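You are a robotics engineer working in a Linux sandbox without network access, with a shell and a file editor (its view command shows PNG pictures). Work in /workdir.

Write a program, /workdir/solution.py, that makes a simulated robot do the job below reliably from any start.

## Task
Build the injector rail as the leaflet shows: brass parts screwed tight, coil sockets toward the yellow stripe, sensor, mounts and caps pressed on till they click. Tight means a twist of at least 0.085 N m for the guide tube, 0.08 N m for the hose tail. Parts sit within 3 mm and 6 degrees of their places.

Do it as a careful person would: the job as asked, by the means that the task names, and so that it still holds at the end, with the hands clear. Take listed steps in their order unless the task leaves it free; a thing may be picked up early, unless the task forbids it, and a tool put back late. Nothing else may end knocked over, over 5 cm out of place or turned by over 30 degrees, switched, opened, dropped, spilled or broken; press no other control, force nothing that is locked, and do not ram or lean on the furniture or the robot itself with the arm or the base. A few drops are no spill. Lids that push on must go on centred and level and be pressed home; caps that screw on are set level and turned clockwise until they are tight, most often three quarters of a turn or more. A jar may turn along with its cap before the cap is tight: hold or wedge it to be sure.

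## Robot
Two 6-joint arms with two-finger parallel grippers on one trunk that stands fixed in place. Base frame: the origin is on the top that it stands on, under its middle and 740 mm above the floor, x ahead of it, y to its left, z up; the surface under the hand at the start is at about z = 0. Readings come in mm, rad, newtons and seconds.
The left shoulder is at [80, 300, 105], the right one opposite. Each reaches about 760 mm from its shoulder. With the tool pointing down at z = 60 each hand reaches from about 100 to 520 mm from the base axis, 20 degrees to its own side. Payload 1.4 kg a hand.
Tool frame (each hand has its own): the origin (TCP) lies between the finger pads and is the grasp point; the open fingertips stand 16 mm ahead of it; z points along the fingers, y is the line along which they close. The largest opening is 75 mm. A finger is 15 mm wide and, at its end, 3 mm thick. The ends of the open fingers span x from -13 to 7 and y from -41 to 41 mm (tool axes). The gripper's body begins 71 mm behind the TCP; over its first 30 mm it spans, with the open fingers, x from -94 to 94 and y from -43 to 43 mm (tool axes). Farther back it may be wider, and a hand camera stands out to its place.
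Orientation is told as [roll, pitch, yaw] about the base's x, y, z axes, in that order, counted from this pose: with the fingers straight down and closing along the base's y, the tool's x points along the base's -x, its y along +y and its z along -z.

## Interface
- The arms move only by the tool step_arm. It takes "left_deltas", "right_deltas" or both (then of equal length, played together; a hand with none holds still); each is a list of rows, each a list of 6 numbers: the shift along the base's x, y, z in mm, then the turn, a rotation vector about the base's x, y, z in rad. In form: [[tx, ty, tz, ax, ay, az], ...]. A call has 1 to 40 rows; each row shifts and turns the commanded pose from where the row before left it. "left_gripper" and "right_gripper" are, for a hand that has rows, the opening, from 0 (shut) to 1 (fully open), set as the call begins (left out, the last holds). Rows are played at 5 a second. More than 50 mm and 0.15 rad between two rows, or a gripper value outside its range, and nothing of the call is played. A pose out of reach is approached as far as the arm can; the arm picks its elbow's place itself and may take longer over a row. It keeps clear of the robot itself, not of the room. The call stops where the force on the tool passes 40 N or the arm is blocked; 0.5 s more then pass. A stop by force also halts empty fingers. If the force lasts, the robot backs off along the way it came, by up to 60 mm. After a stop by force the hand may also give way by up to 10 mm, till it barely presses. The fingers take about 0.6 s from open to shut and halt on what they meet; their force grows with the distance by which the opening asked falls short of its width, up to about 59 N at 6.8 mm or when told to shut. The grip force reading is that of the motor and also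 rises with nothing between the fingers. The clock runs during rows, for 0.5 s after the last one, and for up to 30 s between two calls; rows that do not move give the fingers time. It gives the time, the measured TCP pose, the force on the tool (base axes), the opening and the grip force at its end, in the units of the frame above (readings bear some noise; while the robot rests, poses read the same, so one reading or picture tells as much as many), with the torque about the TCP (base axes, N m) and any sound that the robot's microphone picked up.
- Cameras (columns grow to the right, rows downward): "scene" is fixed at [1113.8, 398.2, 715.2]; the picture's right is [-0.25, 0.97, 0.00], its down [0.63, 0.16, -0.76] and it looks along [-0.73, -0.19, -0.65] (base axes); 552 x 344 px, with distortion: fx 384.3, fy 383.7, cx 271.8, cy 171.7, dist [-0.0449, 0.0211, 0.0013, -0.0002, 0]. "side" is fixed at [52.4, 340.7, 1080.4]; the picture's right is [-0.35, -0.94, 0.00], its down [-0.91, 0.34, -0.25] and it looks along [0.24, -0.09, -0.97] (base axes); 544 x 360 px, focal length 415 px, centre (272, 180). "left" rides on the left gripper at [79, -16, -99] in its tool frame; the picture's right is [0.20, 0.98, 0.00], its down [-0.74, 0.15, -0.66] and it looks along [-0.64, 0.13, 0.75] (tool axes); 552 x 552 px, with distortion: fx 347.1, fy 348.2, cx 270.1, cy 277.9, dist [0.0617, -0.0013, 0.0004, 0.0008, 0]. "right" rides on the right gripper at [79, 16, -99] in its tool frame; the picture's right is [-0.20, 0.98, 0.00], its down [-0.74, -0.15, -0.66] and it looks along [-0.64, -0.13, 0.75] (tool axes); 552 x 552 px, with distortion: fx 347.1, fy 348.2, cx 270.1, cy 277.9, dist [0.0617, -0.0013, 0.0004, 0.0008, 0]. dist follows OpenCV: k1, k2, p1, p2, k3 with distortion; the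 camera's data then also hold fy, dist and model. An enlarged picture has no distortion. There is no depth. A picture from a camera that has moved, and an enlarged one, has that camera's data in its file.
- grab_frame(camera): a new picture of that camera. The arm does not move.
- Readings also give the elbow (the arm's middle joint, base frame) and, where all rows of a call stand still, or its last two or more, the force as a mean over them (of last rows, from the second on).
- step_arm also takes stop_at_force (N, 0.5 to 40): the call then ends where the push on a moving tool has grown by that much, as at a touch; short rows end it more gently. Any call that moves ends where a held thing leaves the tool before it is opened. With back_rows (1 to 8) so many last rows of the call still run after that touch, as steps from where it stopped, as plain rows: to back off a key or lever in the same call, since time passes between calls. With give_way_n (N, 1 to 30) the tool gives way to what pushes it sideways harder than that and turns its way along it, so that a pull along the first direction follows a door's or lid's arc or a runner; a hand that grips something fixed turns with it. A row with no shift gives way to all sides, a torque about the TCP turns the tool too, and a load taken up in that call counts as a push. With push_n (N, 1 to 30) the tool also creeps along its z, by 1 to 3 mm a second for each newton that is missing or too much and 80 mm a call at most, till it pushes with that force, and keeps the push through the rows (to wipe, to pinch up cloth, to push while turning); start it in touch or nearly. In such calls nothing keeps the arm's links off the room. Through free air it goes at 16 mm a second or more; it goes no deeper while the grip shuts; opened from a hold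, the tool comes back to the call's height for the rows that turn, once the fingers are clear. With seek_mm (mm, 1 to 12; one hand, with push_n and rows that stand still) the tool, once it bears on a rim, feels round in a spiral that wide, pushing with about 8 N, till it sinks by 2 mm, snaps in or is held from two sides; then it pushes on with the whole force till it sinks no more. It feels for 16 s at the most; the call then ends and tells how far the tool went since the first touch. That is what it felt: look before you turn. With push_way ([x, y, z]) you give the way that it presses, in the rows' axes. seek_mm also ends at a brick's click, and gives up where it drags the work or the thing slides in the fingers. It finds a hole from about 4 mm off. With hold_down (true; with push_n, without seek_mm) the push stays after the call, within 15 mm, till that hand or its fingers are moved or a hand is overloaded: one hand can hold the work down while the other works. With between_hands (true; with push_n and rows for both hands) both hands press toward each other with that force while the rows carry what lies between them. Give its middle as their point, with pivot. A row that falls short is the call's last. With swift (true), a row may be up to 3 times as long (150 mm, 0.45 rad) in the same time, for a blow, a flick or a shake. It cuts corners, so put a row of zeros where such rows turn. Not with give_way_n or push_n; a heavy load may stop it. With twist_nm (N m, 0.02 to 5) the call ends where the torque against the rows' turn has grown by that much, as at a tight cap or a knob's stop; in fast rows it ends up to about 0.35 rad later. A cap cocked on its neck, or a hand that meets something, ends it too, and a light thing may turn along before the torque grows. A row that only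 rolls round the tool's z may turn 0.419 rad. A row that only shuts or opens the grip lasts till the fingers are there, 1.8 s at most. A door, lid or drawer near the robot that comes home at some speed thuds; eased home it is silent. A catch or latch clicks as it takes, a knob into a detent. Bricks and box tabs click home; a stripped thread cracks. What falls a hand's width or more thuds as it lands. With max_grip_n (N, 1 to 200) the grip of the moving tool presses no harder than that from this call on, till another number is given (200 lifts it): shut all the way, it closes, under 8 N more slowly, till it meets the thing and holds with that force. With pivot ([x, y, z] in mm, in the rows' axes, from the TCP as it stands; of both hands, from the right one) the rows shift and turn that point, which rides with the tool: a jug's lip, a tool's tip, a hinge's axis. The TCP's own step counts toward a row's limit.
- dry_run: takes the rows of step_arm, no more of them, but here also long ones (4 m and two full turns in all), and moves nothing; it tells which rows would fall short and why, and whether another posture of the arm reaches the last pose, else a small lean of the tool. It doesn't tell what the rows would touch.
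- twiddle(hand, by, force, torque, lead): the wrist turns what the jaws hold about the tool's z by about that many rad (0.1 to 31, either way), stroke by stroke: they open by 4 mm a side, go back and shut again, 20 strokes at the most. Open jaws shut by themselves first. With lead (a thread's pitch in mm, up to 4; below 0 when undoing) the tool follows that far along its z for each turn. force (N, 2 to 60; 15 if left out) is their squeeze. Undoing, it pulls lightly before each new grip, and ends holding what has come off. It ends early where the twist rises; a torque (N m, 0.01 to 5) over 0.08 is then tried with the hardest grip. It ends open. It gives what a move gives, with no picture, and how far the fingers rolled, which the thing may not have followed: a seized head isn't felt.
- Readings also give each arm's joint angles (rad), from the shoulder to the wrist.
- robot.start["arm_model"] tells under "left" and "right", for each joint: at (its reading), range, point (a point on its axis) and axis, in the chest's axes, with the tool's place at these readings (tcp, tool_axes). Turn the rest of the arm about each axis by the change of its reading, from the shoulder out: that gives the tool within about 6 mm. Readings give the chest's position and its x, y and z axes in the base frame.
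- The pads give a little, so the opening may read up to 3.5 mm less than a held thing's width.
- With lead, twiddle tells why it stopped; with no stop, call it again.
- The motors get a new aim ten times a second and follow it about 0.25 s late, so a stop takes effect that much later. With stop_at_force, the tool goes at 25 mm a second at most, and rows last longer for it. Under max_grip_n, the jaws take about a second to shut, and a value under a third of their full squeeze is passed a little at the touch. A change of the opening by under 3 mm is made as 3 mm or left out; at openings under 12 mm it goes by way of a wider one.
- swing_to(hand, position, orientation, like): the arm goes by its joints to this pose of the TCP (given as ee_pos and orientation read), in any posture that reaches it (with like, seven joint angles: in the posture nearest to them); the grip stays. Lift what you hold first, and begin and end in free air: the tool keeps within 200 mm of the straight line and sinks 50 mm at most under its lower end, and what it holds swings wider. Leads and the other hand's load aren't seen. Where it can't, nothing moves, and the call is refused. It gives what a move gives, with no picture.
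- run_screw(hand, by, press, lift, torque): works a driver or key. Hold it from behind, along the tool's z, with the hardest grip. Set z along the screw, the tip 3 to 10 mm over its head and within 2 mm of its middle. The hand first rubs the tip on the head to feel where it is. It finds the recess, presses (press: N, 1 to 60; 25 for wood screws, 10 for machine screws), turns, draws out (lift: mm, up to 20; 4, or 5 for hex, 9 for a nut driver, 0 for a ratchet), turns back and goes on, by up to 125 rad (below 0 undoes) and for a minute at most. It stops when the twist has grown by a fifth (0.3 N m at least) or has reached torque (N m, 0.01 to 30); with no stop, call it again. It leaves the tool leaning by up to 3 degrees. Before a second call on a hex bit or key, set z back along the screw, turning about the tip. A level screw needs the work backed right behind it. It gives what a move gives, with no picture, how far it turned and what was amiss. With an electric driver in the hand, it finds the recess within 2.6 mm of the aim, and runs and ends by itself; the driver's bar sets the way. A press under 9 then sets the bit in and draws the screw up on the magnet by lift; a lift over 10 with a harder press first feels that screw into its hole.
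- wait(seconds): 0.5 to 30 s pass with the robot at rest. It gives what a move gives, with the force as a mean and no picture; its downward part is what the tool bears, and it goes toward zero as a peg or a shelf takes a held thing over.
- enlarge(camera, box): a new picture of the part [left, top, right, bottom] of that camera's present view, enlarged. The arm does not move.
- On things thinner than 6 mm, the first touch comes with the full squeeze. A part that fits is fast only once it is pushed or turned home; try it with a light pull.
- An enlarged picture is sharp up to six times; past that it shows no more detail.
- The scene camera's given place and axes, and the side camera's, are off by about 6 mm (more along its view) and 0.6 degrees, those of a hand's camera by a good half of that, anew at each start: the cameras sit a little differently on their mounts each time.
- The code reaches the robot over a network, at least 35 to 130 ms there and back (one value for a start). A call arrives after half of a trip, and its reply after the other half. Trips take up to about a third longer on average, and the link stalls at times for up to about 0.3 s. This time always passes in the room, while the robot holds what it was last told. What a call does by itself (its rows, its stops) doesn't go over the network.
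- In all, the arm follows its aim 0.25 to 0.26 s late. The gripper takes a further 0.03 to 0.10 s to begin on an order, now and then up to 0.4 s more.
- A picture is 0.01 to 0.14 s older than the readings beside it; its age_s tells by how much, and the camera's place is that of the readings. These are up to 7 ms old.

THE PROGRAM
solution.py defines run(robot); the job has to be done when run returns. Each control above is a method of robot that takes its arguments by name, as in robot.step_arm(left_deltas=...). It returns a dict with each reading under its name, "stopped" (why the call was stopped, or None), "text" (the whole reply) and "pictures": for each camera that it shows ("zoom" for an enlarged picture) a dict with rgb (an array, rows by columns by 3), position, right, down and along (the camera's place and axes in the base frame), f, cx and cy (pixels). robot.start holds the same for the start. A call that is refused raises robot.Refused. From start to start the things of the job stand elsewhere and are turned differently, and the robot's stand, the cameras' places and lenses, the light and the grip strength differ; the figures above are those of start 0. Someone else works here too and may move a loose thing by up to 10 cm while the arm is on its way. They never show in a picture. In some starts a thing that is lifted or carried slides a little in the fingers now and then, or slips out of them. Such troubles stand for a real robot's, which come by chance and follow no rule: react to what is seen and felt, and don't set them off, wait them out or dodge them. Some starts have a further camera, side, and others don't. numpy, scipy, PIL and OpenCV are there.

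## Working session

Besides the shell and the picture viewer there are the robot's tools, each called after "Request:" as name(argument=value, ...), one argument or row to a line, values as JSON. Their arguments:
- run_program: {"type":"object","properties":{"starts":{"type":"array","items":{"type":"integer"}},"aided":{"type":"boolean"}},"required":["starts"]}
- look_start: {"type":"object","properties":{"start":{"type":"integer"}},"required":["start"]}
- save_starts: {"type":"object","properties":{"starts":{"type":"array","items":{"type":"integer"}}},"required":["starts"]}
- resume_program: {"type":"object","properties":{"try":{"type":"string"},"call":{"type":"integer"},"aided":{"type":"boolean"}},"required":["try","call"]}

Start 0 reads:
t: 0.0
left_ee_pos: [398.2, 296.3, 108.5]
left_orientation: [-0.007, 0.021, -0.002]
left_contact_force: [-0.2, 0.7, -1.3]
left_torque: [0.0, 0.01, -0.02]
left_gripper_width: 74.9
left_gripper_force: 0.0
left_joint angles: [0.007, 0.452, 0.0, 1.339, 1.372, 1.564, 0.005]
left_elbow: [195.1, 299.1, 342.9]
right_ee_pos: [394.9, -296.6, 120.8]
right_orientation: [0.004, 0.045, -0.003]
right_contact_force: [1.4, -0.1, -0.4]
right_torque: [0.0, -0.01, -0.01]
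right_gripper_width: 74.9
right_gripper_force: 0.2
right_joint angles: [0.007, 0.466, 0.0, 1.274, 1.449, 1.566, 0.01]
right_elbow: [198.0, -299.0, 341.0]
chest position: [0.2, 0.0, 105.0]
chest axes: [[1.0, 0.0, 0.0], [0.0, 1.0, 0.0], [0.0, 0.0, 1.0]]
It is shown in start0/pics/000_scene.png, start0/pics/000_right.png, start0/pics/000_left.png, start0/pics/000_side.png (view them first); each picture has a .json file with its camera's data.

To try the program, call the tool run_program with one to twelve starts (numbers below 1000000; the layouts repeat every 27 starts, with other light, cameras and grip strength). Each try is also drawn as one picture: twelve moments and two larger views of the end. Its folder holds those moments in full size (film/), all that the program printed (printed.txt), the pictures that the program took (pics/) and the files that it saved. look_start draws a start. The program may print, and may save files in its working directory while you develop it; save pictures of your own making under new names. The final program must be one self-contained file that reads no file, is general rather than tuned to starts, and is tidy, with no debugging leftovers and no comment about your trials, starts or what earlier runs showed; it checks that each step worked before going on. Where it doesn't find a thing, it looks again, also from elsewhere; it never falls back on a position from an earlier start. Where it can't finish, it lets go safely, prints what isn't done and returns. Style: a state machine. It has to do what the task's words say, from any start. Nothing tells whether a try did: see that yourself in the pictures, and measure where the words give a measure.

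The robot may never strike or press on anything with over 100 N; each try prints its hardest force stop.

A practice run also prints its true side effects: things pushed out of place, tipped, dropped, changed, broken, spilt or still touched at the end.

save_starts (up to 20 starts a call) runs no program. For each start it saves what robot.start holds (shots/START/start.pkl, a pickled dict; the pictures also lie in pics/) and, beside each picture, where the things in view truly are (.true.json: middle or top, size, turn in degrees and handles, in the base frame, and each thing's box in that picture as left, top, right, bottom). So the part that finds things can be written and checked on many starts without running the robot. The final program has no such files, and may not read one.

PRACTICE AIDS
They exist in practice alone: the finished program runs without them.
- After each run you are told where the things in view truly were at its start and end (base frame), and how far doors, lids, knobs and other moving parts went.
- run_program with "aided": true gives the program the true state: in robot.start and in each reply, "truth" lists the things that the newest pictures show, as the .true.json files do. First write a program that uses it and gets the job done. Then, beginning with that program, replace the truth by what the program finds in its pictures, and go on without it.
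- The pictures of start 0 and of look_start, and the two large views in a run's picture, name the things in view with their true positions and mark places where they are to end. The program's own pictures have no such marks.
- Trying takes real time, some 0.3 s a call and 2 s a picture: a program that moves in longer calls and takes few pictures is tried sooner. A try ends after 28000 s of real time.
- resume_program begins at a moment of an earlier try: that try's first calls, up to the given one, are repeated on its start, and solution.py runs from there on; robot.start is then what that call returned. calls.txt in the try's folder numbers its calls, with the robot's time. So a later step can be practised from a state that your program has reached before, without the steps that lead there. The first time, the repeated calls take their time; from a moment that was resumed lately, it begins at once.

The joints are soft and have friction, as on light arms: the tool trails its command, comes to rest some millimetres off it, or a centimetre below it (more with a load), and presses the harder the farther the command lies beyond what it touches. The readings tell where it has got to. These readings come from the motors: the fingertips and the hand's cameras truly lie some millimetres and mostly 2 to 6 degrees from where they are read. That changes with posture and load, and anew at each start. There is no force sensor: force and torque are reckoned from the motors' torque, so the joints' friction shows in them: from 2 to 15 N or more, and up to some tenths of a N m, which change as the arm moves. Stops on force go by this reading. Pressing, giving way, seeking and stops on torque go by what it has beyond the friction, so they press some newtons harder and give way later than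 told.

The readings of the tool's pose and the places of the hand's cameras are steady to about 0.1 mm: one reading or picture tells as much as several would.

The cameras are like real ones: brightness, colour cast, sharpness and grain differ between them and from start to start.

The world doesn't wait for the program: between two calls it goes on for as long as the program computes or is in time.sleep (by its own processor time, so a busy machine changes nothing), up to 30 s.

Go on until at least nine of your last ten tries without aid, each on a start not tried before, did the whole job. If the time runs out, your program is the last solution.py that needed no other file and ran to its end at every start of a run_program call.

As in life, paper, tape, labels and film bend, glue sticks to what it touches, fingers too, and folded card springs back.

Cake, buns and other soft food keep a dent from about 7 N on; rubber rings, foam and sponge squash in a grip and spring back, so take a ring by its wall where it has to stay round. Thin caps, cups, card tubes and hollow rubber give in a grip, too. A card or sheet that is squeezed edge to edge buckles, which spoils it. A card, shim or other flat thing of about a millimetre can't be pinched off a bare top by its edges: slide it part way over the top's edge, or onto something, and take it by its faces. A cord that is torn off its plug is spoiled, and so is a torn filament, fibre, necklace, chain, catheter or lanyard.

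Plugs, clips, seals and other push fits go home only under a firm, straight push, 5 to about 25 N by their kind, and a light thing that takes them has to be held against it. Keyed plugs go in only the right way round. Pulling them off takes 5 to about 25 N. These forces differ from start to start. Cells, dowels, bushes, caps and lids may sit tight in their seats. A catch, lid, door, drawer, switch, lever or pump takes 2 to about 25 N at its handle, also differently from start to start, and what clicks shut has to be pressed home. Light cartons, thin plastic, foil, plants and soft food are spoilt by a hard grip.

```bash
cd /workdir; ls -laR . | head -50; nproc; free -g; python3 -c "import cv2, scipy, numpy; print(cv2.__version__, scipy.__version__, numpy.__version__)"
```

```text
.:
total 16
drwxr-xr-x  4 agent agent 4096 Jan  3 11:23 .
drwxr-xr-x 22 root  root  4096 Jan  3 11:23 ..
drwxr-xr-x  2 agent agent 4096 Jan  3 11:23 pics
drwxr-xr-x  3 agent agent 4096 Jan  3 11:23 start0

./pics:
total 8
drwxr-xr-x 2 agent agent 4096 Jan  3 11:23 .
drwxr-xr-x 4 agent agent 4096 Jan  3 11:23 ..

./start0:
total 12
drwxr-xr-x 3 agent agent 4096 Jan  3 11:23 .
drwxr-xr-x 4 agent agent 4096 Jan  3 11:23 ..
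drwxr-xr-x 2 agent agent 4096 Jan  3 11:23 pics

./start0/pics:
total 1452
drwxr-xr-x 2 agent agent   4096 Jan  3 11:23 .
drwxr-xr-x 3 agent agent   4096 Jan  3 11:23 ..
-rw-r--r-- 1 agent agent    272 Jan  1  1970 000_left.json
-rw-r--r-- 1 agent agent 433878 Jan  1  1970 000_left.png
-rw-r--r-- 1 agent agent    275 Jan  1  1970 000_right.json
-rw-r--r-- 1 agent agent 397032 Jan  1  1970 000_right.png
-rw-r--r-- 1 agent agent    275 Jan  1  1970 000_scene.json
-rw-r--r-- 1 agent agent 269358 Jan  1  1970 000_scene.png
-rw-r--r-- 1 agent agent    195 Jan  1  1970 000_side.json
-rw-r--r-- 1 agent agent 356466 Jan  1  1970 000_side.png
2
               total        used        free      shared  buff/cache   available
Mem:               3           0           3           0           0           3
Swap:              0           0           0
4.12.0 1.16.1 2.3.5
```

View /workdir/start0/pics/000_scene.png

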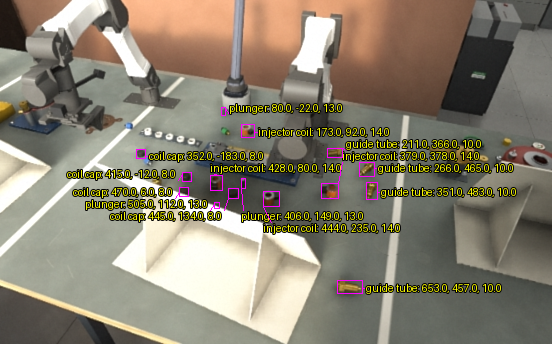

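View /workdir/start0/pics/000_side.png

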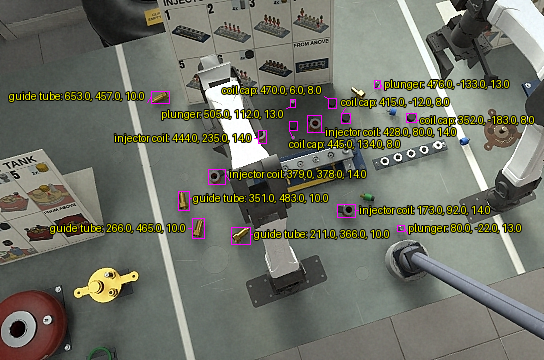

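View /workdir/start0/pics/000_left.png

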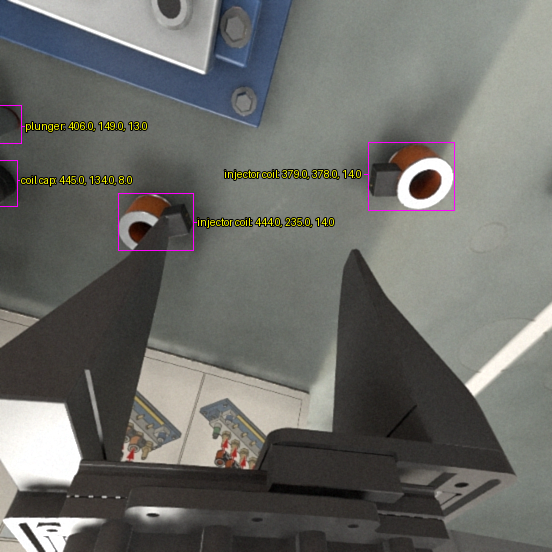

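View /workdir/start0/pics/000_right.png

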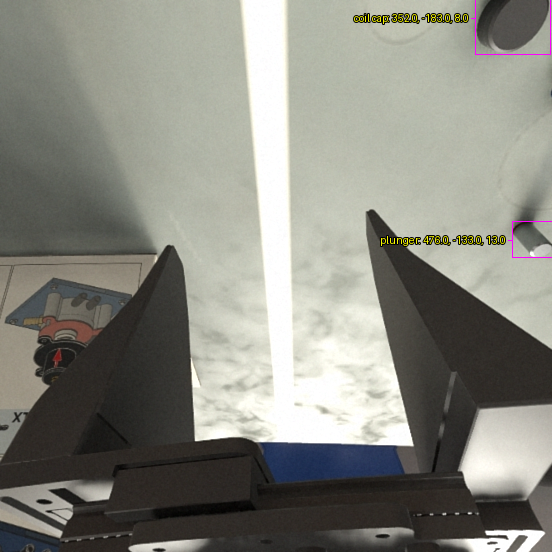

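Request:
save_starts(
  starts=[0,1,2,3,4,5,6,7,8,9,10,11,12,13],
)

```text
shots/0: start.pkl, pics/000_scene.true.json, pics/000_right.true.json, pics/000_left.true.json, pics/000_side.true.json
shots/1: start.pkl, pics/000_scene.true.json, pics/000_right.true.json, pics/000_left.true.json, pics/000_side.true.json
shots/2: start.pkl, pics/000_scene.true.json, pics/000_right.true.json, pics/000_left.true.json, pics/000_side.true.json
shots/3: start.pkl, pics/000_scene.true.json, pics/000_right.true.json, pics/000_left.true.json, pics/000_side.true.json
shots/4: start.pkl, pics/000_scene.true.json, pics/000_right.true.json, pics/000_left.true.json, pics/000_side.true.json
shots/5: start.pkl, pics/000_scene.true.json, pics/000_right.true.json, pics/000_left.true.json, pics/000_side.true.json
shots/6: start.pkl, pics/000_scene.true.json, pics/000_right.true.json, pics/000_left.true.json, pics/000_side.true.json
shots/7: start.pkl, pics/000_scene.true.json, pics/000_right.true.json, pics/000_left.true.json, pics/000_side.true.json
shots/8: start.pkl, pics/000_scene.true.json, pics/000_right.true.json, pics/000_left.true.json, pics/000_side.true.json
shots/9: start.pkl, pics/000_scene.true.json, pics/000_right.true.json, pics/000_left.true.json, pics/000_side.true.json
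shots/10: start.pkl, pics/000_scene.true.json, pics/000_right.true.json, pics/000_left.true.json, pics/000_side.true.json
shots/11: start.pkl, pics/000_scene.true.json, pics/000_right.true.json, pics/000_left.true.json, pics/000_side.true.json
shots/12: start.pkl, pics/000_scene.true.json, pics/000_right.true.json, pics/000_left.true.json, pics/000_side.true.json
shots/13: start.pkl, pics/000_scene.true.json, pics/000_right.true.json, pics/000_left.true.json, pics/000_side.true.json
```

```bash
cd /workdir; cat start0/pics/*.json; ls -R . | head -60
```

```text
{"position": [321.8, 281.0, 208.4], "right": [-0.2021, 0.9793, -0.0018], "down": [0.7523, 0.1565, 0.6399], "along": [0.627, 0.128, -0.7685], "f": 347.1, "cx": 270.1, "cy": 277.9, "fy": 348.2, "dist": [0.0617, -0.0013, 0.0004, 0.0008, 0], "model": "radial", "age_s": 0.028}{"position": [320.5, -279.7, 223.1], "right": [0.2053, 0.9787, -0.0058], "down": [0.7676, -0.1574, 0.6214], "along": [0.6072, -0.132, -0.7835], "f": 347.1, "cx": 270.1, "cy": 277.9, "fy": 348.2, "dist": [0.0617, -0.0013, 0.0004, 0.0008, 0], "model": "radial", "age_s": 0.022}{"position": [1113.8, 398.2, 715.2], "right": [-0.2456, 0.9694, 0.0], "down": [0.6343, 0.1607, -0.7562], "along": [-0.7331, -0.1858, -0.6543], "f": 384.3, "cx": 271.8, "cy": 171.7, "fy": 383.7, "dist": [-0.0449, 0.0211, 0.0013, -0.0002, 0], "model": "radial", "age_s": 0.048}{"position": [52.4, 340.7, 1080.4], "right": [-0.3485, -0.9373, 0.0], "down": [-0.9069, 0.3372, -0.2526], "along": [0.2368, -0.088, -0.9676], "f": 414.8, "cx": 272.0, "cy": 180.0, "age_s": 0.033}.:
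pics
shots
start0

./pics:

./shots:
0
1
10
11
12
13
2
3
4
5
6
7
8
9

./shots/0:
pics
start.pkl

./shots/0/pics:
000_left.json
000_left.png
000_left.true.json
000_right.json
000_right.png
000_right.true.json
000_scene.json
000_scene.png
000_scene.true.json
000_side.json
000_side.png
000_side.true.json

./shots/1:
pics
start.pkl

./shots/1/pics:
000_left.json
000_left.png
000_left.true.json
000_right.json
000_right.png
000_right.true.json
000_scene.json
000_scene.png
000_scene.true.json
000_side.json
000_side.png
000_side.true.json

./shots/10:
```

```bash
cd /workdir; cat shots/0/pics/000_scene.true.json; echo; cat shots/0/pics/000_side.true.json; echo; python3 -c "
import pickle
d=pickle.load(open('shots/0/start.pkl','rb'))
for k,v in d.items():
    if k=='pictures':
        for c,p in v.items(): print(c,{a:(b.shape if a=='rgb' else b) for a,b in p.items()})
    else: print(k,':',v)
"
```

```text
{"time_s": 0.0, "things": [{"name": "plunger", "centre": [505.0, 112.0, 13.0], "size": [12.0, 12.0, 26.0], "yaw": -59.0, "tilt": 0, "foot_top_z": [0.0, 26.0], "box": [214, 202, 219, 208]}, {"name": "injector coil", "centre": [173.0, 92.0, 14.0], "size": [30.0, 42.0, 27.0], "yaw": 153.0, "tilt": 0, "foot_top_z": [0.0, 27.0], "box": [241, 124, 254, 137]}, {"name": "plunger", "centre": [476.0, -133.0, 13.0], "size": [12.0, 12.0, 26.0], "yaw": -12.0, "tilt": 0, "foot_top_z": [0.0, 26.0]}, {"name": "injector coil", "centre": [428.0, 80.0, 14.0], "size": [30.0, 42.0, 27.0], "yaw": 104.0, "tilt": 0, "foot_top_z": [0.0, 27.0], "box": [210, 175, 222, 190]}, {"name": "plunger", "centre": [406.0, 149.0, 13.0], "size": [12.0, 12.0, 26.0], "yaw": 46.0, "tilt": 0, "foot_top_z": [0.0, 26.0], "box": [241, 178, 245, 188]}, {"name": "injector coil", "centre": [379.0, 378.0, 14.0], "size": [30.0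, 42.0, 27.0], "yaw": 15.0, "tilt": 0, "foot_top_z": [0.0, 27.0], "box": [321, 183, 338, 198]}, {"name": "plunger", "centre": [80.0, -22.0, 13.0], "size": [12.0, 12.0, 26.0], "yaw": -127.0, "tilt": 0, "foot_top_z": [0.0, 26.0], "box": [221, 107, 225, 115]}, {"name": "injector coil", "centre": [444.0, 235.0, 14.0], "size": [30.0, 42.0, 27.0], "yaw": -154.0, "tilt": 0, "foot_top_z": [0.0, 27.0], "box": [263, 191, 279, 206]}, {"name": "guide tube", "centre": [351.0, 483.0, 10.0], "size": [23.0, 27.0, 48.0], "yaw": -8.0, "tilt": 97, "foot_top_z": [-4.0, 25.0], "box": [366, 182, 377, 199]}, {"name": "coil cap", "centre": [352.0, -183.0, 8.0], "size": [23.0, 23.0, 15.0], "yaw": -120.0, "tilt": 0, "foot_top_z": [0.0, 15.0], "box": [136, 149, 145, 158]}, {"name": "guide tube", "centre": [266.0, 465.0, 10.0], "size": [23.0, 27.0, 48.0], "yaw": -32.0, "tilt": 97, "foot_top_z": [-4.0, 25.0], "box": [359, 162, 374, 176]}, {"name": "coil cap", "centre": [445.0, 134.0, 8.0], "size": [23.0, 23.0, 15.0], "yaw": -98.0, "tilt": 0, "foot_top_z": [0.0, 15.0], "box": [228, 188, 238, 198]}, {"name": "guide tube", "centre": [653.0, 457.0, 10.0], "size": [23.0, 27.0, 48.0], "yaw": 97.0, "tilt": 97, "foot_top_z": [-4.0, 25.0], "box": [337, 280, 362, 293]}, {"name": "coil cap", "centre": [415.0, -12.0, 8.0], "size": [23.0, 23.0, 15.0], "yaw": 142.0, "tilt": 0, "foot_top_z": [0.0, 15.0], "box": [182, 172, 191, 181]}, {"name": "guide tube", "centre": [211.0, 366.0, 10.0], "size": [23.0, 27.0, 48.0], "yaw": -71.0, "tilt": 97, "foot_top_z": [-4.0, 25.0], "box": [327, 148, 342, 157]}, {"name": "coil cap", "centre": [470.0, 6.0, 8.0], "size": [23.0, 23.0, 15.0], "yaw": 173.0, "tilt": 0, "foot_top_z": [0.0, 15.0], "box": [179, 187, 188, 196]}]}
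{"time_s": 0.0, "things": [{"name": "plunger", "centre": [505.0, 112.0, 13.0], "size": [12.0, 12.0, 26.0], "yaw": -59.0, "tilt": 0, "foot_top_z": [0.0, 26.0], "box": [290, 99, 295, 107]}, {"name": "injector coil", "centre": [173.0, 92.0, 14.0], "size": [30.0, 42.0, 27.0], "yaw": 153.0, "tilt": 0, "foot_top_z": [0.0, 27.0], "box": [337, 204, 355, 217]}, {"name": "plunger", "centre": [476.0, -133.0, 13.0], "size": [12.0, 12.0, 26.0], "yaw": -12.0, "tilt": 0, "foot_top_z": [0.0, 26.0], "box": [374, 80, 380, 88]}, {"name": "injector coil", "centre": [428.0, 80.0, 14.0], "size": [30.0, 42.0, 27.0], "yaw": 104.0, "tilt": 0, "foot_top_z": [0.0, 27.0], "box": [307, 115, 321, 132]}, {"name": "plunger", "centre": [406.0, 149.0, 13.0], "size": [12.0, 12.0, 26.0], "yaw": 46.0, "tilt": 0, "foot_top_z": [0.0, 26.0]}, {"name": "injector coil", "centre": [379.0, 378.0, 14.0], "size": [30.0, 42.0, 27.0], "yaw": 15.0, "tilt": 0, "foot_top_z": [0.0, 27.0], "box": [208, 169, 225, 184]}, {"name": "plunger", "centre": [80.0, -22.0, 13.0], "size": [12.0, 12.0, 26.0], "yaw": -127.0, "tilt": 0, "foot_top_z": [0.0, 26.0], "box": [397, 225, 404, 231]}, {"name": "injector coil", "centre": [444.0, 235.0, 14.0], "size": [30.0, 42.0, 27.0], "yaw": -154.0, "tilt": 0, "foot_top_z": [0.0, 27.0], "box": [258, 130, 266, 143]}, {"name": "guide tube", "centre": [351.0, 483.0, 10.0], "size": [23.0, 27.0, 48.0], "yaw": -8.0, "tilt": 97, "foot_top_z": [-4.0, 25.0], "box": [178, 191, 189, 210]}, {"name": "coil cap", "centre": [352.0, -183.0, 8.0], "size": [23.0, 23.0, 15.0], "yaw": -120.0, "tilt": 0, "foot_top_z": [0.0, 15.0], "box": [406, 113, 416, 122]}, {"name": "guide tube", "centre": [266.0, 465.0, 10.0], "size": [23.0, 27.0, 48.0], "yaw": -32.0, "tilt": 97, "foot_top_z": [-4.0, 25.0], "box": [192, 218, 204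, 238]}, {"name": "coil cap", "centre": [445.0, 134.0, 8.0], "size": [23.0, 23.0, 15.0], "yaw": -98.0, "tilt": 0, "foot_top_z": [0.0, 15.0], "box": [289, 121, 297, 130]}, {"name": "guide tube", "centre": [653.0, 457.0, 10.0], "size": [23.0, 27.0, 48.0], "yaw": 97.0, "tilt": 97, "foot_top_z": [-4.0, 25.0], "box": [151, 91, 169, 103]}, {"name": "coil cap", "centre": [415.0, -12.0, 8.0], "size": [23.0, 23.0, 15.0], "yaw": 142.0, "tilt": 0, "foot_top_z": [0.0, 15.0], "box": [341, 113, 350, 123]}, {"name": "guide tube", "centre": [211.0, 366.0, 10.0], "size": [23.0, 27.0, 48.0], "yaw": -71.0, "tilt": 97, "foot_top_z": [-4.0, 25.0], "box": [231, 227, 250, 244]}, {"name": "coil cap", "centre": [470.0, 6.0, 8.0], "size": [23.0, 23.0, 15.0], "yaw": 173.0, "tilt": 0, "foot_top_z": [0.0, 15.0], "box": [328, 98, 336, 108]}]}
stopped : None
text : t: 0.0
left_ee_pos: [398.2, 296.3, 108.5]
left_orientation: [-0.007, 0.021, -0.002]
left_contact_force: [-0.2, 0.7, -1.3]
left_torque: [0.0, 0.01, -0.02]
left_gripper_width: 74.9
left_gripper_force: 0.0
left_joint angles: [0.007, 0.452, 0.0, 1.339, 1.372, 1.564, 0.005]
left_elbow: [195.1, 299.1, 342.9]
right_ee_pos: [394.9, -296.6, 120.8]
right_orientation: [0.004, 0.045, -0.003]
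right_contact_force: [1.4, -0.1, -0.4]
right_torque: [0.0, -0.01, -0.01]
right_gripper_width: 74.9
right_gripper_force: 0.2
right_joint angles: [0.007, 0.466, 0.0, 1.274, 1.449, 1.566, 0.01]
right_elbow: [198.0, -299.0, 341.0]
chest position: [0.2, 0.0, 105.0]
chest axes: [[1.0, 0.0, 0.0], [0.0, 1.0, 0.0], [0.0, 0.0, 1.0]]
t : 0.0
left_ee_pos : [398.2, 296.3, 108.5]
left_orientation : [-0.007, 0.021, -0.002]
left_contact_force : [-0.2, 0.7, -1.3]
left_torque : [0.0, 0.01, -0.02]
left_gripper_width : 74.9
left_gripper_force : 0.0
left_joint angles : [0.007, 0.452, 0.0, 1.339, 1.372, 1.564, 0.005]
left_elbow : [195.1, 299.1, 342.9]
right_ee_pos : [394.9, -296.6, 120.8]
right_orientation : [0.004, 0.045, -0.003]
right_contact_force : [1.4, -0.1, -0.4]
right_torque : [0.0, -0.01, -0.01]
right_gripper_width : 74.9
right_gripper_force : 0.2
right_joint angles : [0.007, 0.466, 0.0, 1.274, 1.449, 1.566, 0.01]
right_elbow : [198.0, -299.0, 341.0]
chest position : [0.2, 0.0, 105.0]
chest axes : [[1.0, 0.0, 0.0], [0.0, 1.0, 0.0], [0.0, 0.0, 1.0]]
scene {'position': array([1113.8,  398.2,  715.2]), 'right': array([-0.2456,  0.9694,  0.    ]), 'down': array([ 0.6343,  0.1607, -0.7562]), 'along': array([-0.7331, -0.1858, -0.6543]), 'f': 384.3, 'cx': 271.8, 'cy': 171.7, 'fy': 383.7, 'dist': array([-0.0449,  0.0211,  0.0013, -0.0002,  0.    ]), 'model': 'radial', 'age_s': 0.048, 'rgb': (344, 552, 3)}
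right {'position': array([ 320.5, -279.7,  223.1]), 'right': array([ 0.2053,  0.9787, -0.0058]), 'down': array([ 0.7676, -0.1574,  0.6214]), 'along': array([ 0.6072, -0.132 , -0.7835]), 'f': 347.1, 'cx': 270.1, 'cy': 277.9, 'fy': 348.2, 'dist': array([ 0.0617, -0.0013,  0.0004,  0.0008,  0.    ]), 'model': 'radial', 'age_s': 0.022, 'rgb': (552, 552, 3)}
left {'position': array([321.8, 281. , 208.4]), 'right': array([-0.2021,  0.9793, -0.0018]), 'down': array([0.7523, 0.1565, 0.6399]), 'along': array([ 0.627 ,  0.128 , -0.7685]), 'f': 347.1, 'cx': 270.1, 'cy': 277.9, 'fy': 348.2, 'dist': array([ 0.0617, -0.0013,  0.0004,  0.0008,  0.    ]), 'model': 'radial', 'age_s': 0.028, 'rgb': (552, 552, 3)}
side {'position': array([  52.4,  340.7, 1080.4]), 'right': array([-0.3485, -0.9373,  0.    ]), 'down': array([-0.9069,  0.3372, -0.2526]), 'along': array([ 0.2368, -0.088 , -0.9676]), 'f': 414.8, 'cx': 272.0, 'cy': 180.0, 'age_s': 0.033, 'rgb': (360, 544, 3)}
arm_model : {'left': {'at': [0.00733, 0.45152, 0.0, 1.33884, 1.37235, 1.56451, 0.00559], 'range': [[-2.58309, 3.01942], [-1.53589, 2.05949], [0.0, 0.0], [0.03491, 3.05433], [-1.53589, 1.53589], [0.03491, 3.10669], [-2.05949, 2.05949]], 'point': [[60.0, 300.0, -40.9], [80.0, 299.8, 0.0], [80.0, 299.8, 0.0], [195.2, 299.0, 237.6], [447.4, 297.1, 242.8], [485.3, 296.9, 168.0], [445.1, 296.9, 133.5]], 'axis': [[0.0, 0.0, -1.0], [0.0074, 1.0, 0.0], [0.0, 0.0, 0.0], [0.0074, 1.0, 0.0], [0.0074, 1.0, 0.0], [0.9998, -0.0074, -0.0212], [0.0212, 0.0062, 0.9998]], 'slides': [False, False, False, False, False, False, False], 'tcp': [398.3, 296.2, 3.5], 'tool_axes': [[-0.9998, 0.0018, 0.0212], [0.0017, 1.0, -0.0062], [-0.0212, -0.0062, -0.9998]]}, 'right': {'at': [0.00628, 0.46548, 0.0, 1.27374, 1.4488, 1.56643, 0.00977], 'range': [[-2.58309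, 3.01942], [-1.53589, 2.05949], [0.0, 0.0], [0.03491, 3.05433], [-1.53589, 1.53589], [0.03491, 3.10669], [-2.05949, 2.05949]], 'point': [[60.0, -300.0, -40.9], [80.0, -299.8, 0.0], [80.0, -299.8, 0.0], [198.5, -299.1, 236.0], [450.1, -297.5, 254.1], [486.1, -297.3, 178.3], [445.0, -297.4, 144.9]], 'axis': [[0.0, 0.0, 1.0], [-0.0063, 1.0, 0.0], [0.0, 0.0, 0.0], [-0.0063, 1.0, 0.0], [-0.0063, 1.0, 0.0], [-0.9989, -0.0063, 0.0462], [-0.0462, 0.0041, -0.9989]], 'slides': [False, False, False, False, False, False, False], 'tcp': [395.0, -296.7, 16.1], 'tool_axes': [[-0.9989, 0.0036, 0.0462], [0.0037, 1.0, 0.0039], [-0.0462, 0.0041, -0.9989]]}}
```

```bash
cd /workdir; python3 -c "
from PIL import Image
for c in ['scene','side']:
    im=Image.open('shots/0/pics/000_%s.png'%c); im.resize((im.width*3,im.height*3),Image.LANCZOS).save('/tmp/%s0.png'%c)
"
```

```text
(no output)
```

View /tmp/scene0.png

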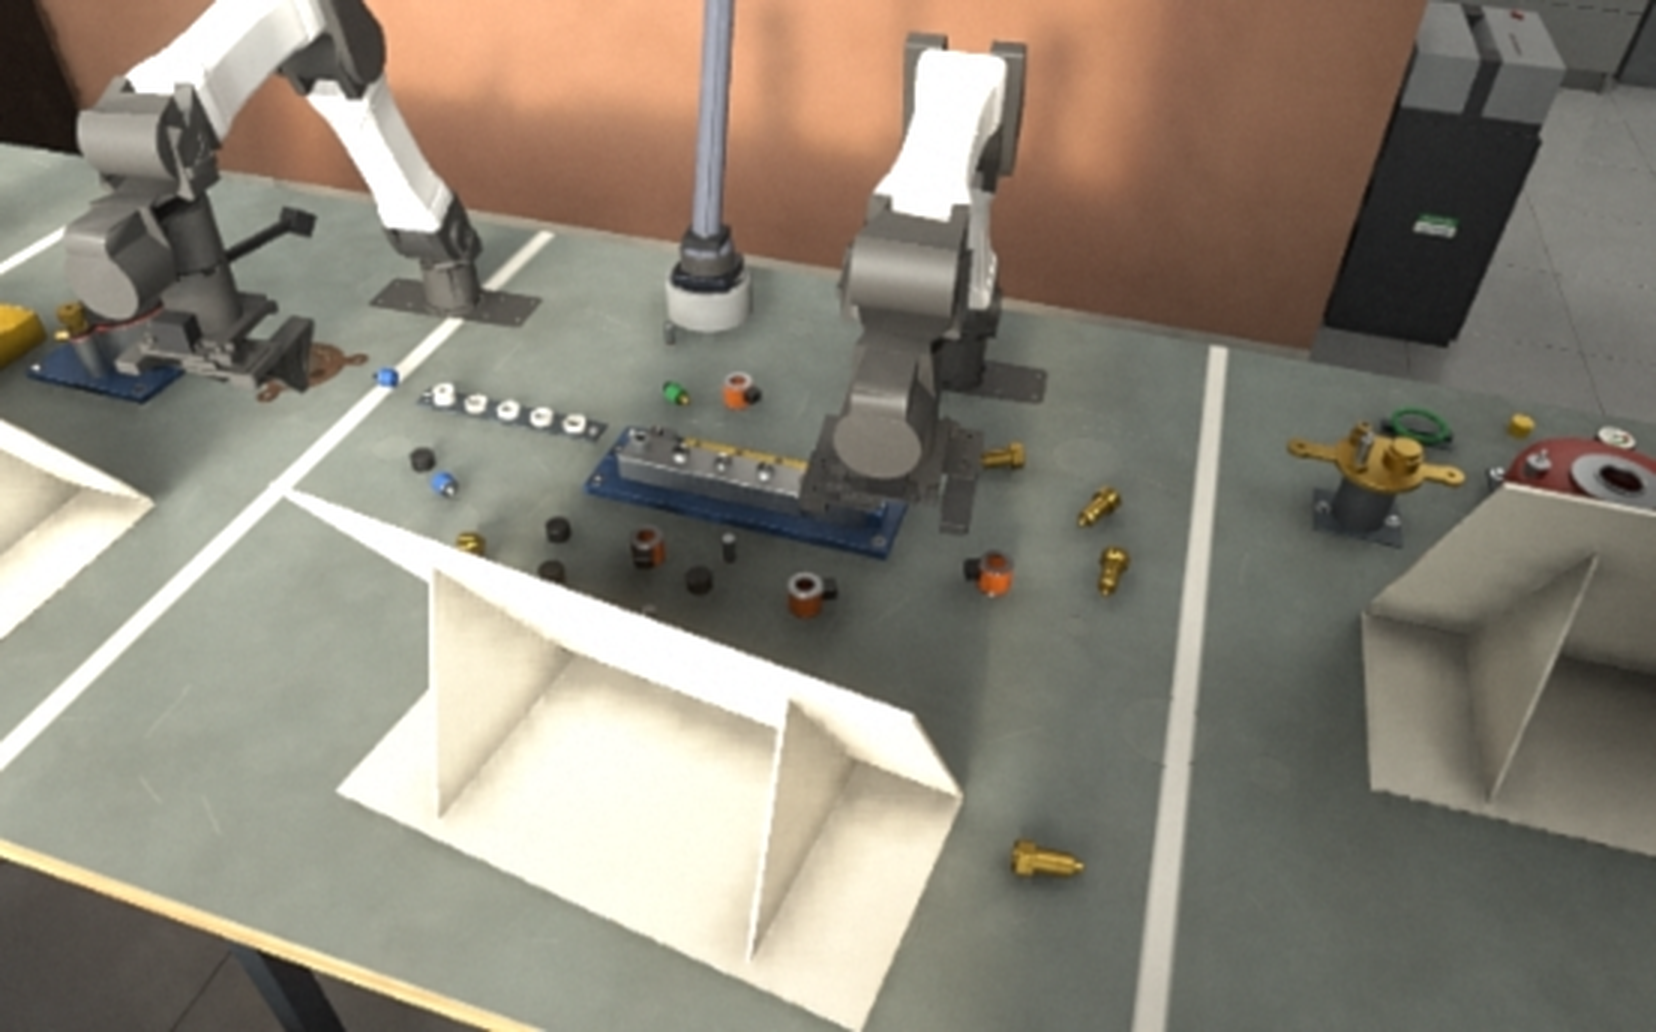

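View /tmp/side0.png

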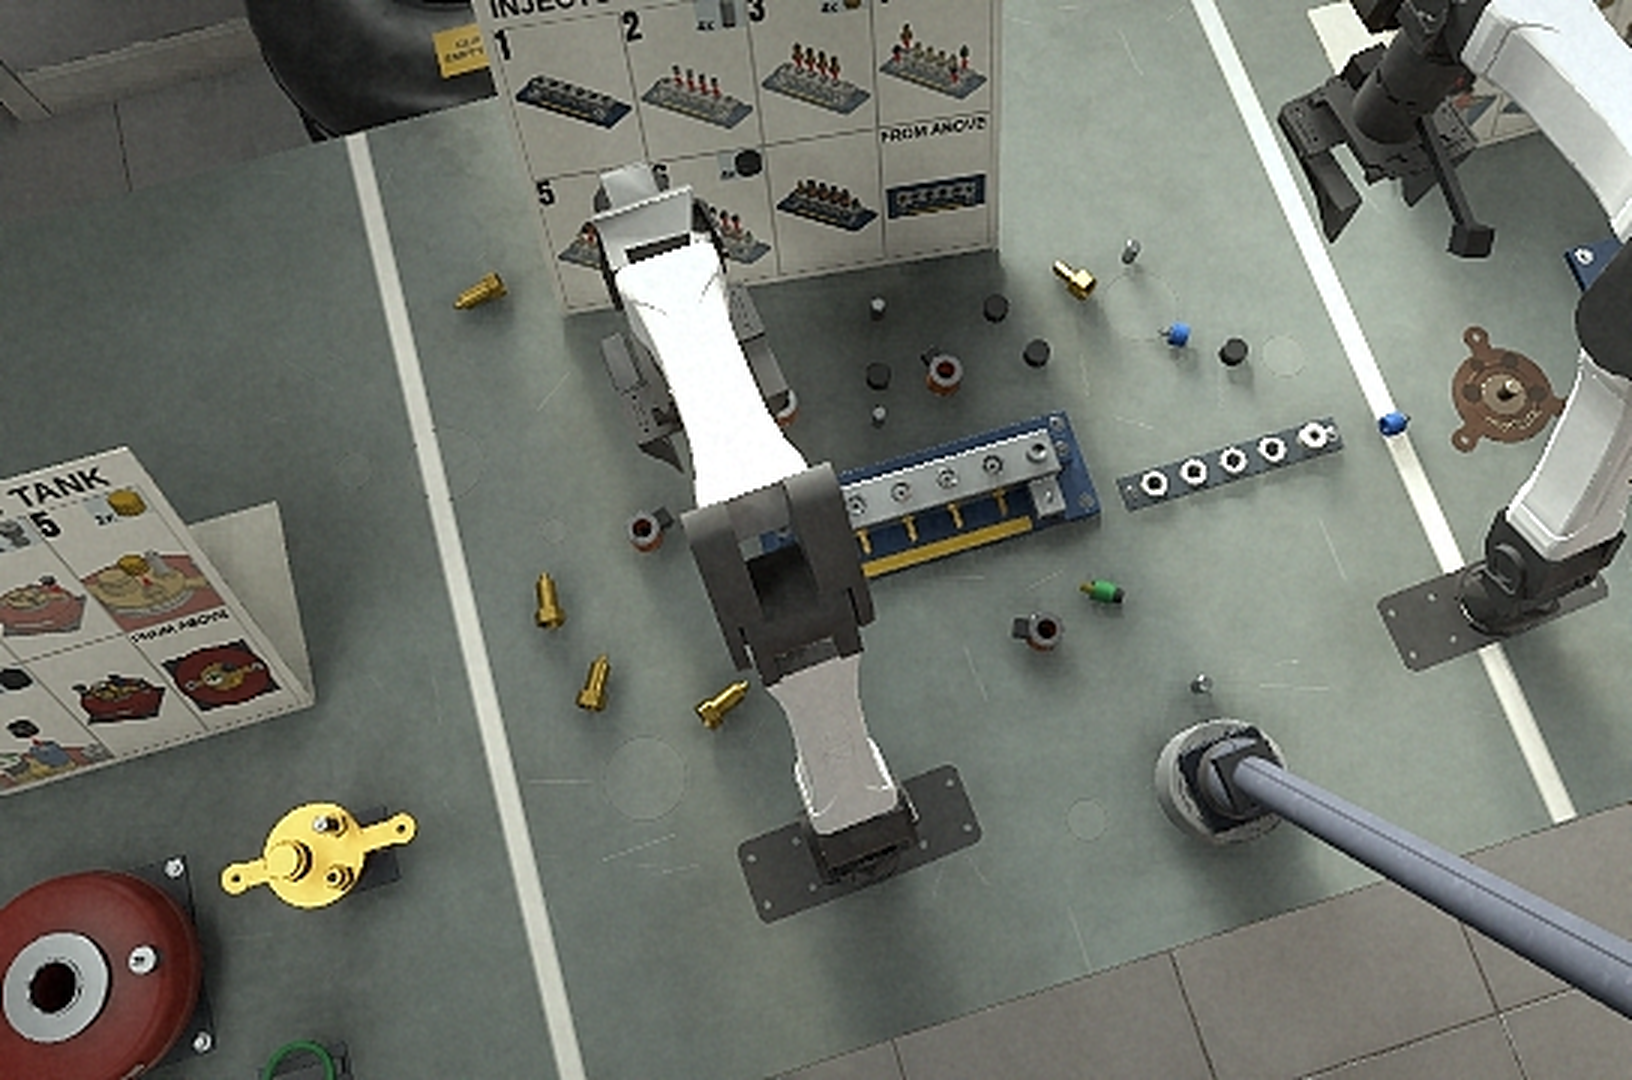

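```bash
cd /workdir; python3 -c "
from PIL import Image
import os
for k,rng in enumerate([range(1,7),range(7,13)]):
    W=Image.new('RGB',(552*3,360*4))
    for i,s in enumerate(rng):
        for j,c in enumerate(['scene','side']):
            p='shots/%d/pics/000_%s.png'%(s,c)
            if os.path.exists(p):
                W.paste(Image.open(p),((i%3)*552,(i//3*2+j)*360))
    W.save('/tmp/m%d.png'%k)
"
```

```text
(no output)
```

View /tmp/m0.png

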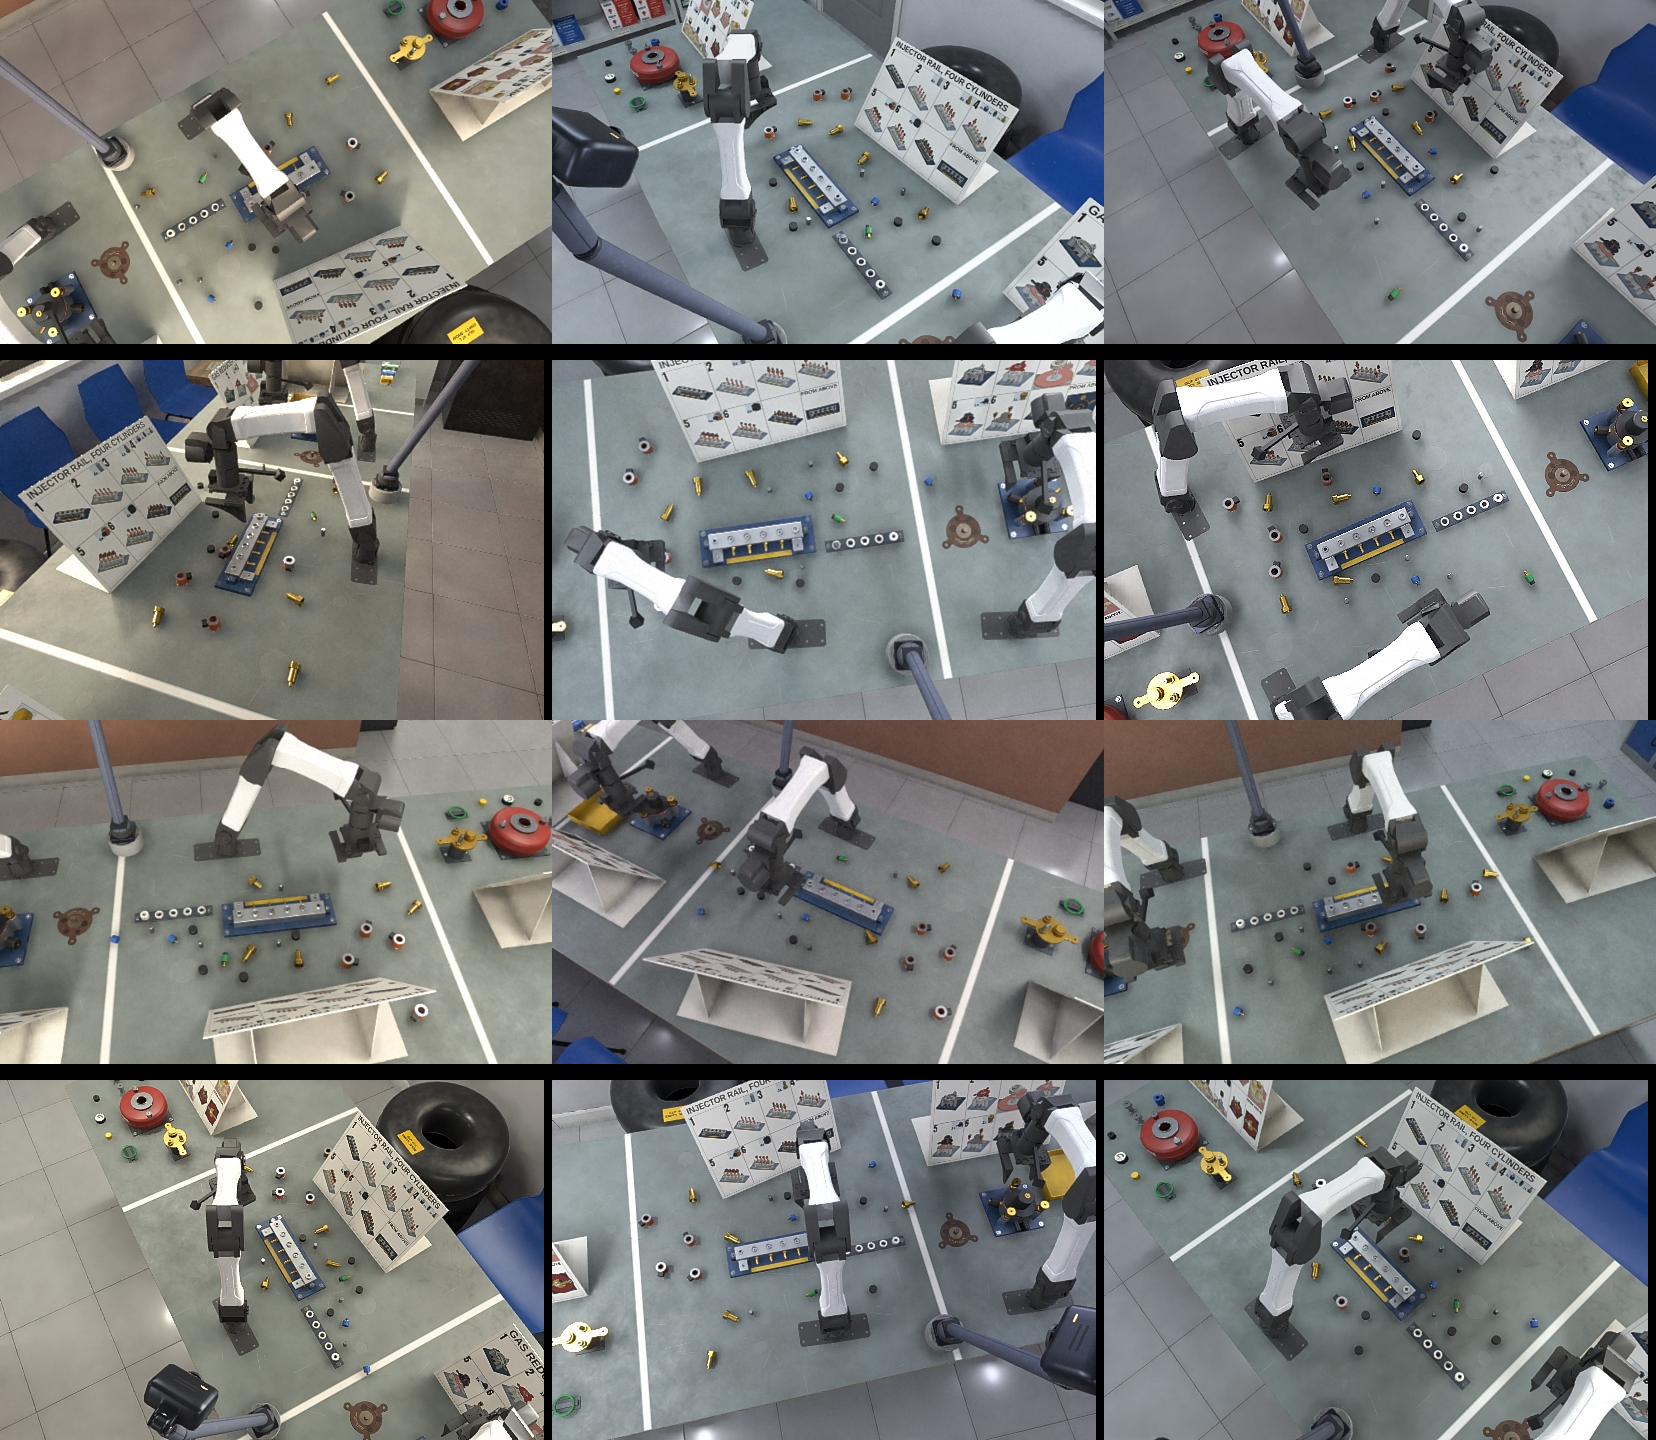

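View /tmp/m1.png

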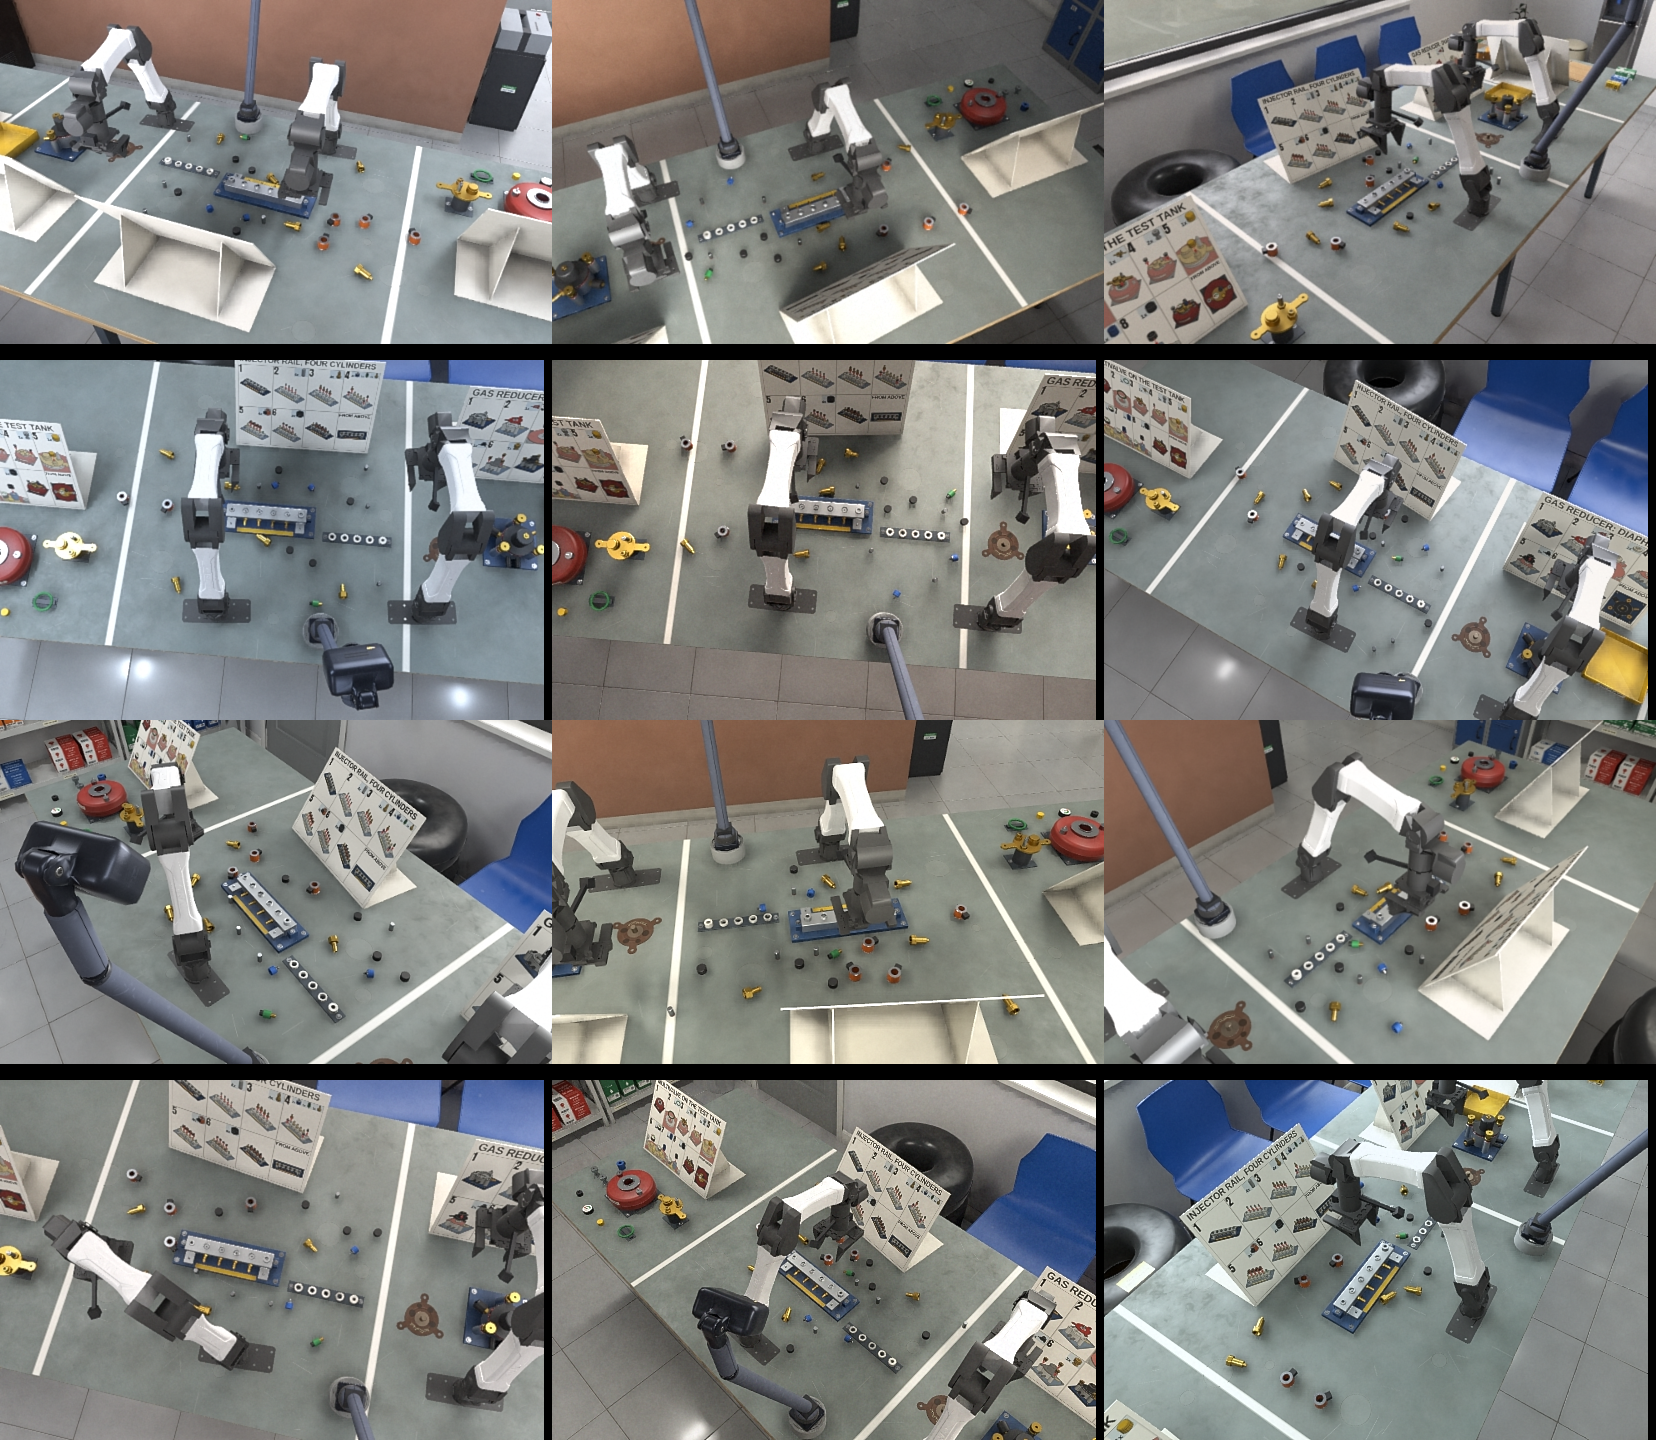

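Request:
save_starts(
  starts=[14,15,16,17,18,19,20,21,22,23,24,25,26,27,28],
)

```text
shots/14: start.pkl, pics/000_scene.true.json, pics/000_right.true.json, pics/000_left.true.json, pics/000_side.true.json
shots/15: start.pkl, pics/000_scene.true.json, pics/000_right.true.json, pics/000_left.true.json, pics/000_side.true.json
shots/16: start.pkl, pics/000_scene.true.json, pics/000_right.true.json, pics/000_left.true.json, pics/000_side.true.json
shots/17: start.pkl, pics/000_scene.true.json, pics/000_right.true.json, pics/000_left.true.json, pics/000_side.true.json
shots/18: start.pkl, pics/000_scene.true.json, pics/000_right.true.json, pics/000_left.true.json, pics/000_side.true.json
shots/19: start.pkl, pics/000_scene.true.json, pics/000_right.true.json, pics/000_left.true.json, pics/000_side.true.json
shots/20: start.pkl, pics/000_scene.true.json, pics/000_right.true.json, pics/000_left.true.json, pics/000_side.true.json
shots/21: start.pkl, pics/000_scene.true.json, pics/000_right.true.json, pics/000_left.true.json, pics/000_side.true.json
shots/22: start.pkl, pics/000_scene.true.json, pics/000_right.true.json, pics/000_left.true.json, pics/000_side.true.json
shots/23: start.pkl, pics/000_scene.true.json, pics/000_right.true.json, pics/000_left.true.json, pics/000_side.true.json
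shots/24: start.pkl, pics/000_scene.true.json, pics/000_right.true.json, pics/000_left.true.json, pics/000_side.true.json
shots/25: start.pkl, pics/000_scene.true.json, pics/000_right.true.json, pics/000_left.true.json, pics/000_side.true.json
shots/26: start.pkl, pics/000_scene.true.json, pics/000_right.true.json, pics/000_left.true.json, pics/000_side.true.json
shots/27: start.pkl, pics/000_scene.true.json, pics/000_right.true.json, pics/000_left.true.json, pics/000_side.true.json
shots/28: start.pkl, pics/000_scene.true.json, pics/000_right.true.json, pics/000_left.true.json, pics/000_side.true.json
```

```bash
cd /workdir; cat > solution.py <<'EOF'
import numpy as np
def run(robot):
    s = robot.start
    print(s.keys())
    print(s.get('truth'))
    print([m for m in dir(robot) if not m.startswith('_')])
    # leaflet, from the fixed camera
    r = robot.enlarge(camera='scene', box=[295, 30, 475, 205])
    print(r['text'])
    for b in ([305,35,395,125],[380,60,470,150],[298,85,388,175],[360,110,450,200]):
        robot.enlarge(camera='scene', box=b)
    for b in ([140,120,270,230],[230,140,360,220],[220,70,330,160]):
        robot.enlarge(camera='side', box=b)
EOF
```

```text
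(no output)
```

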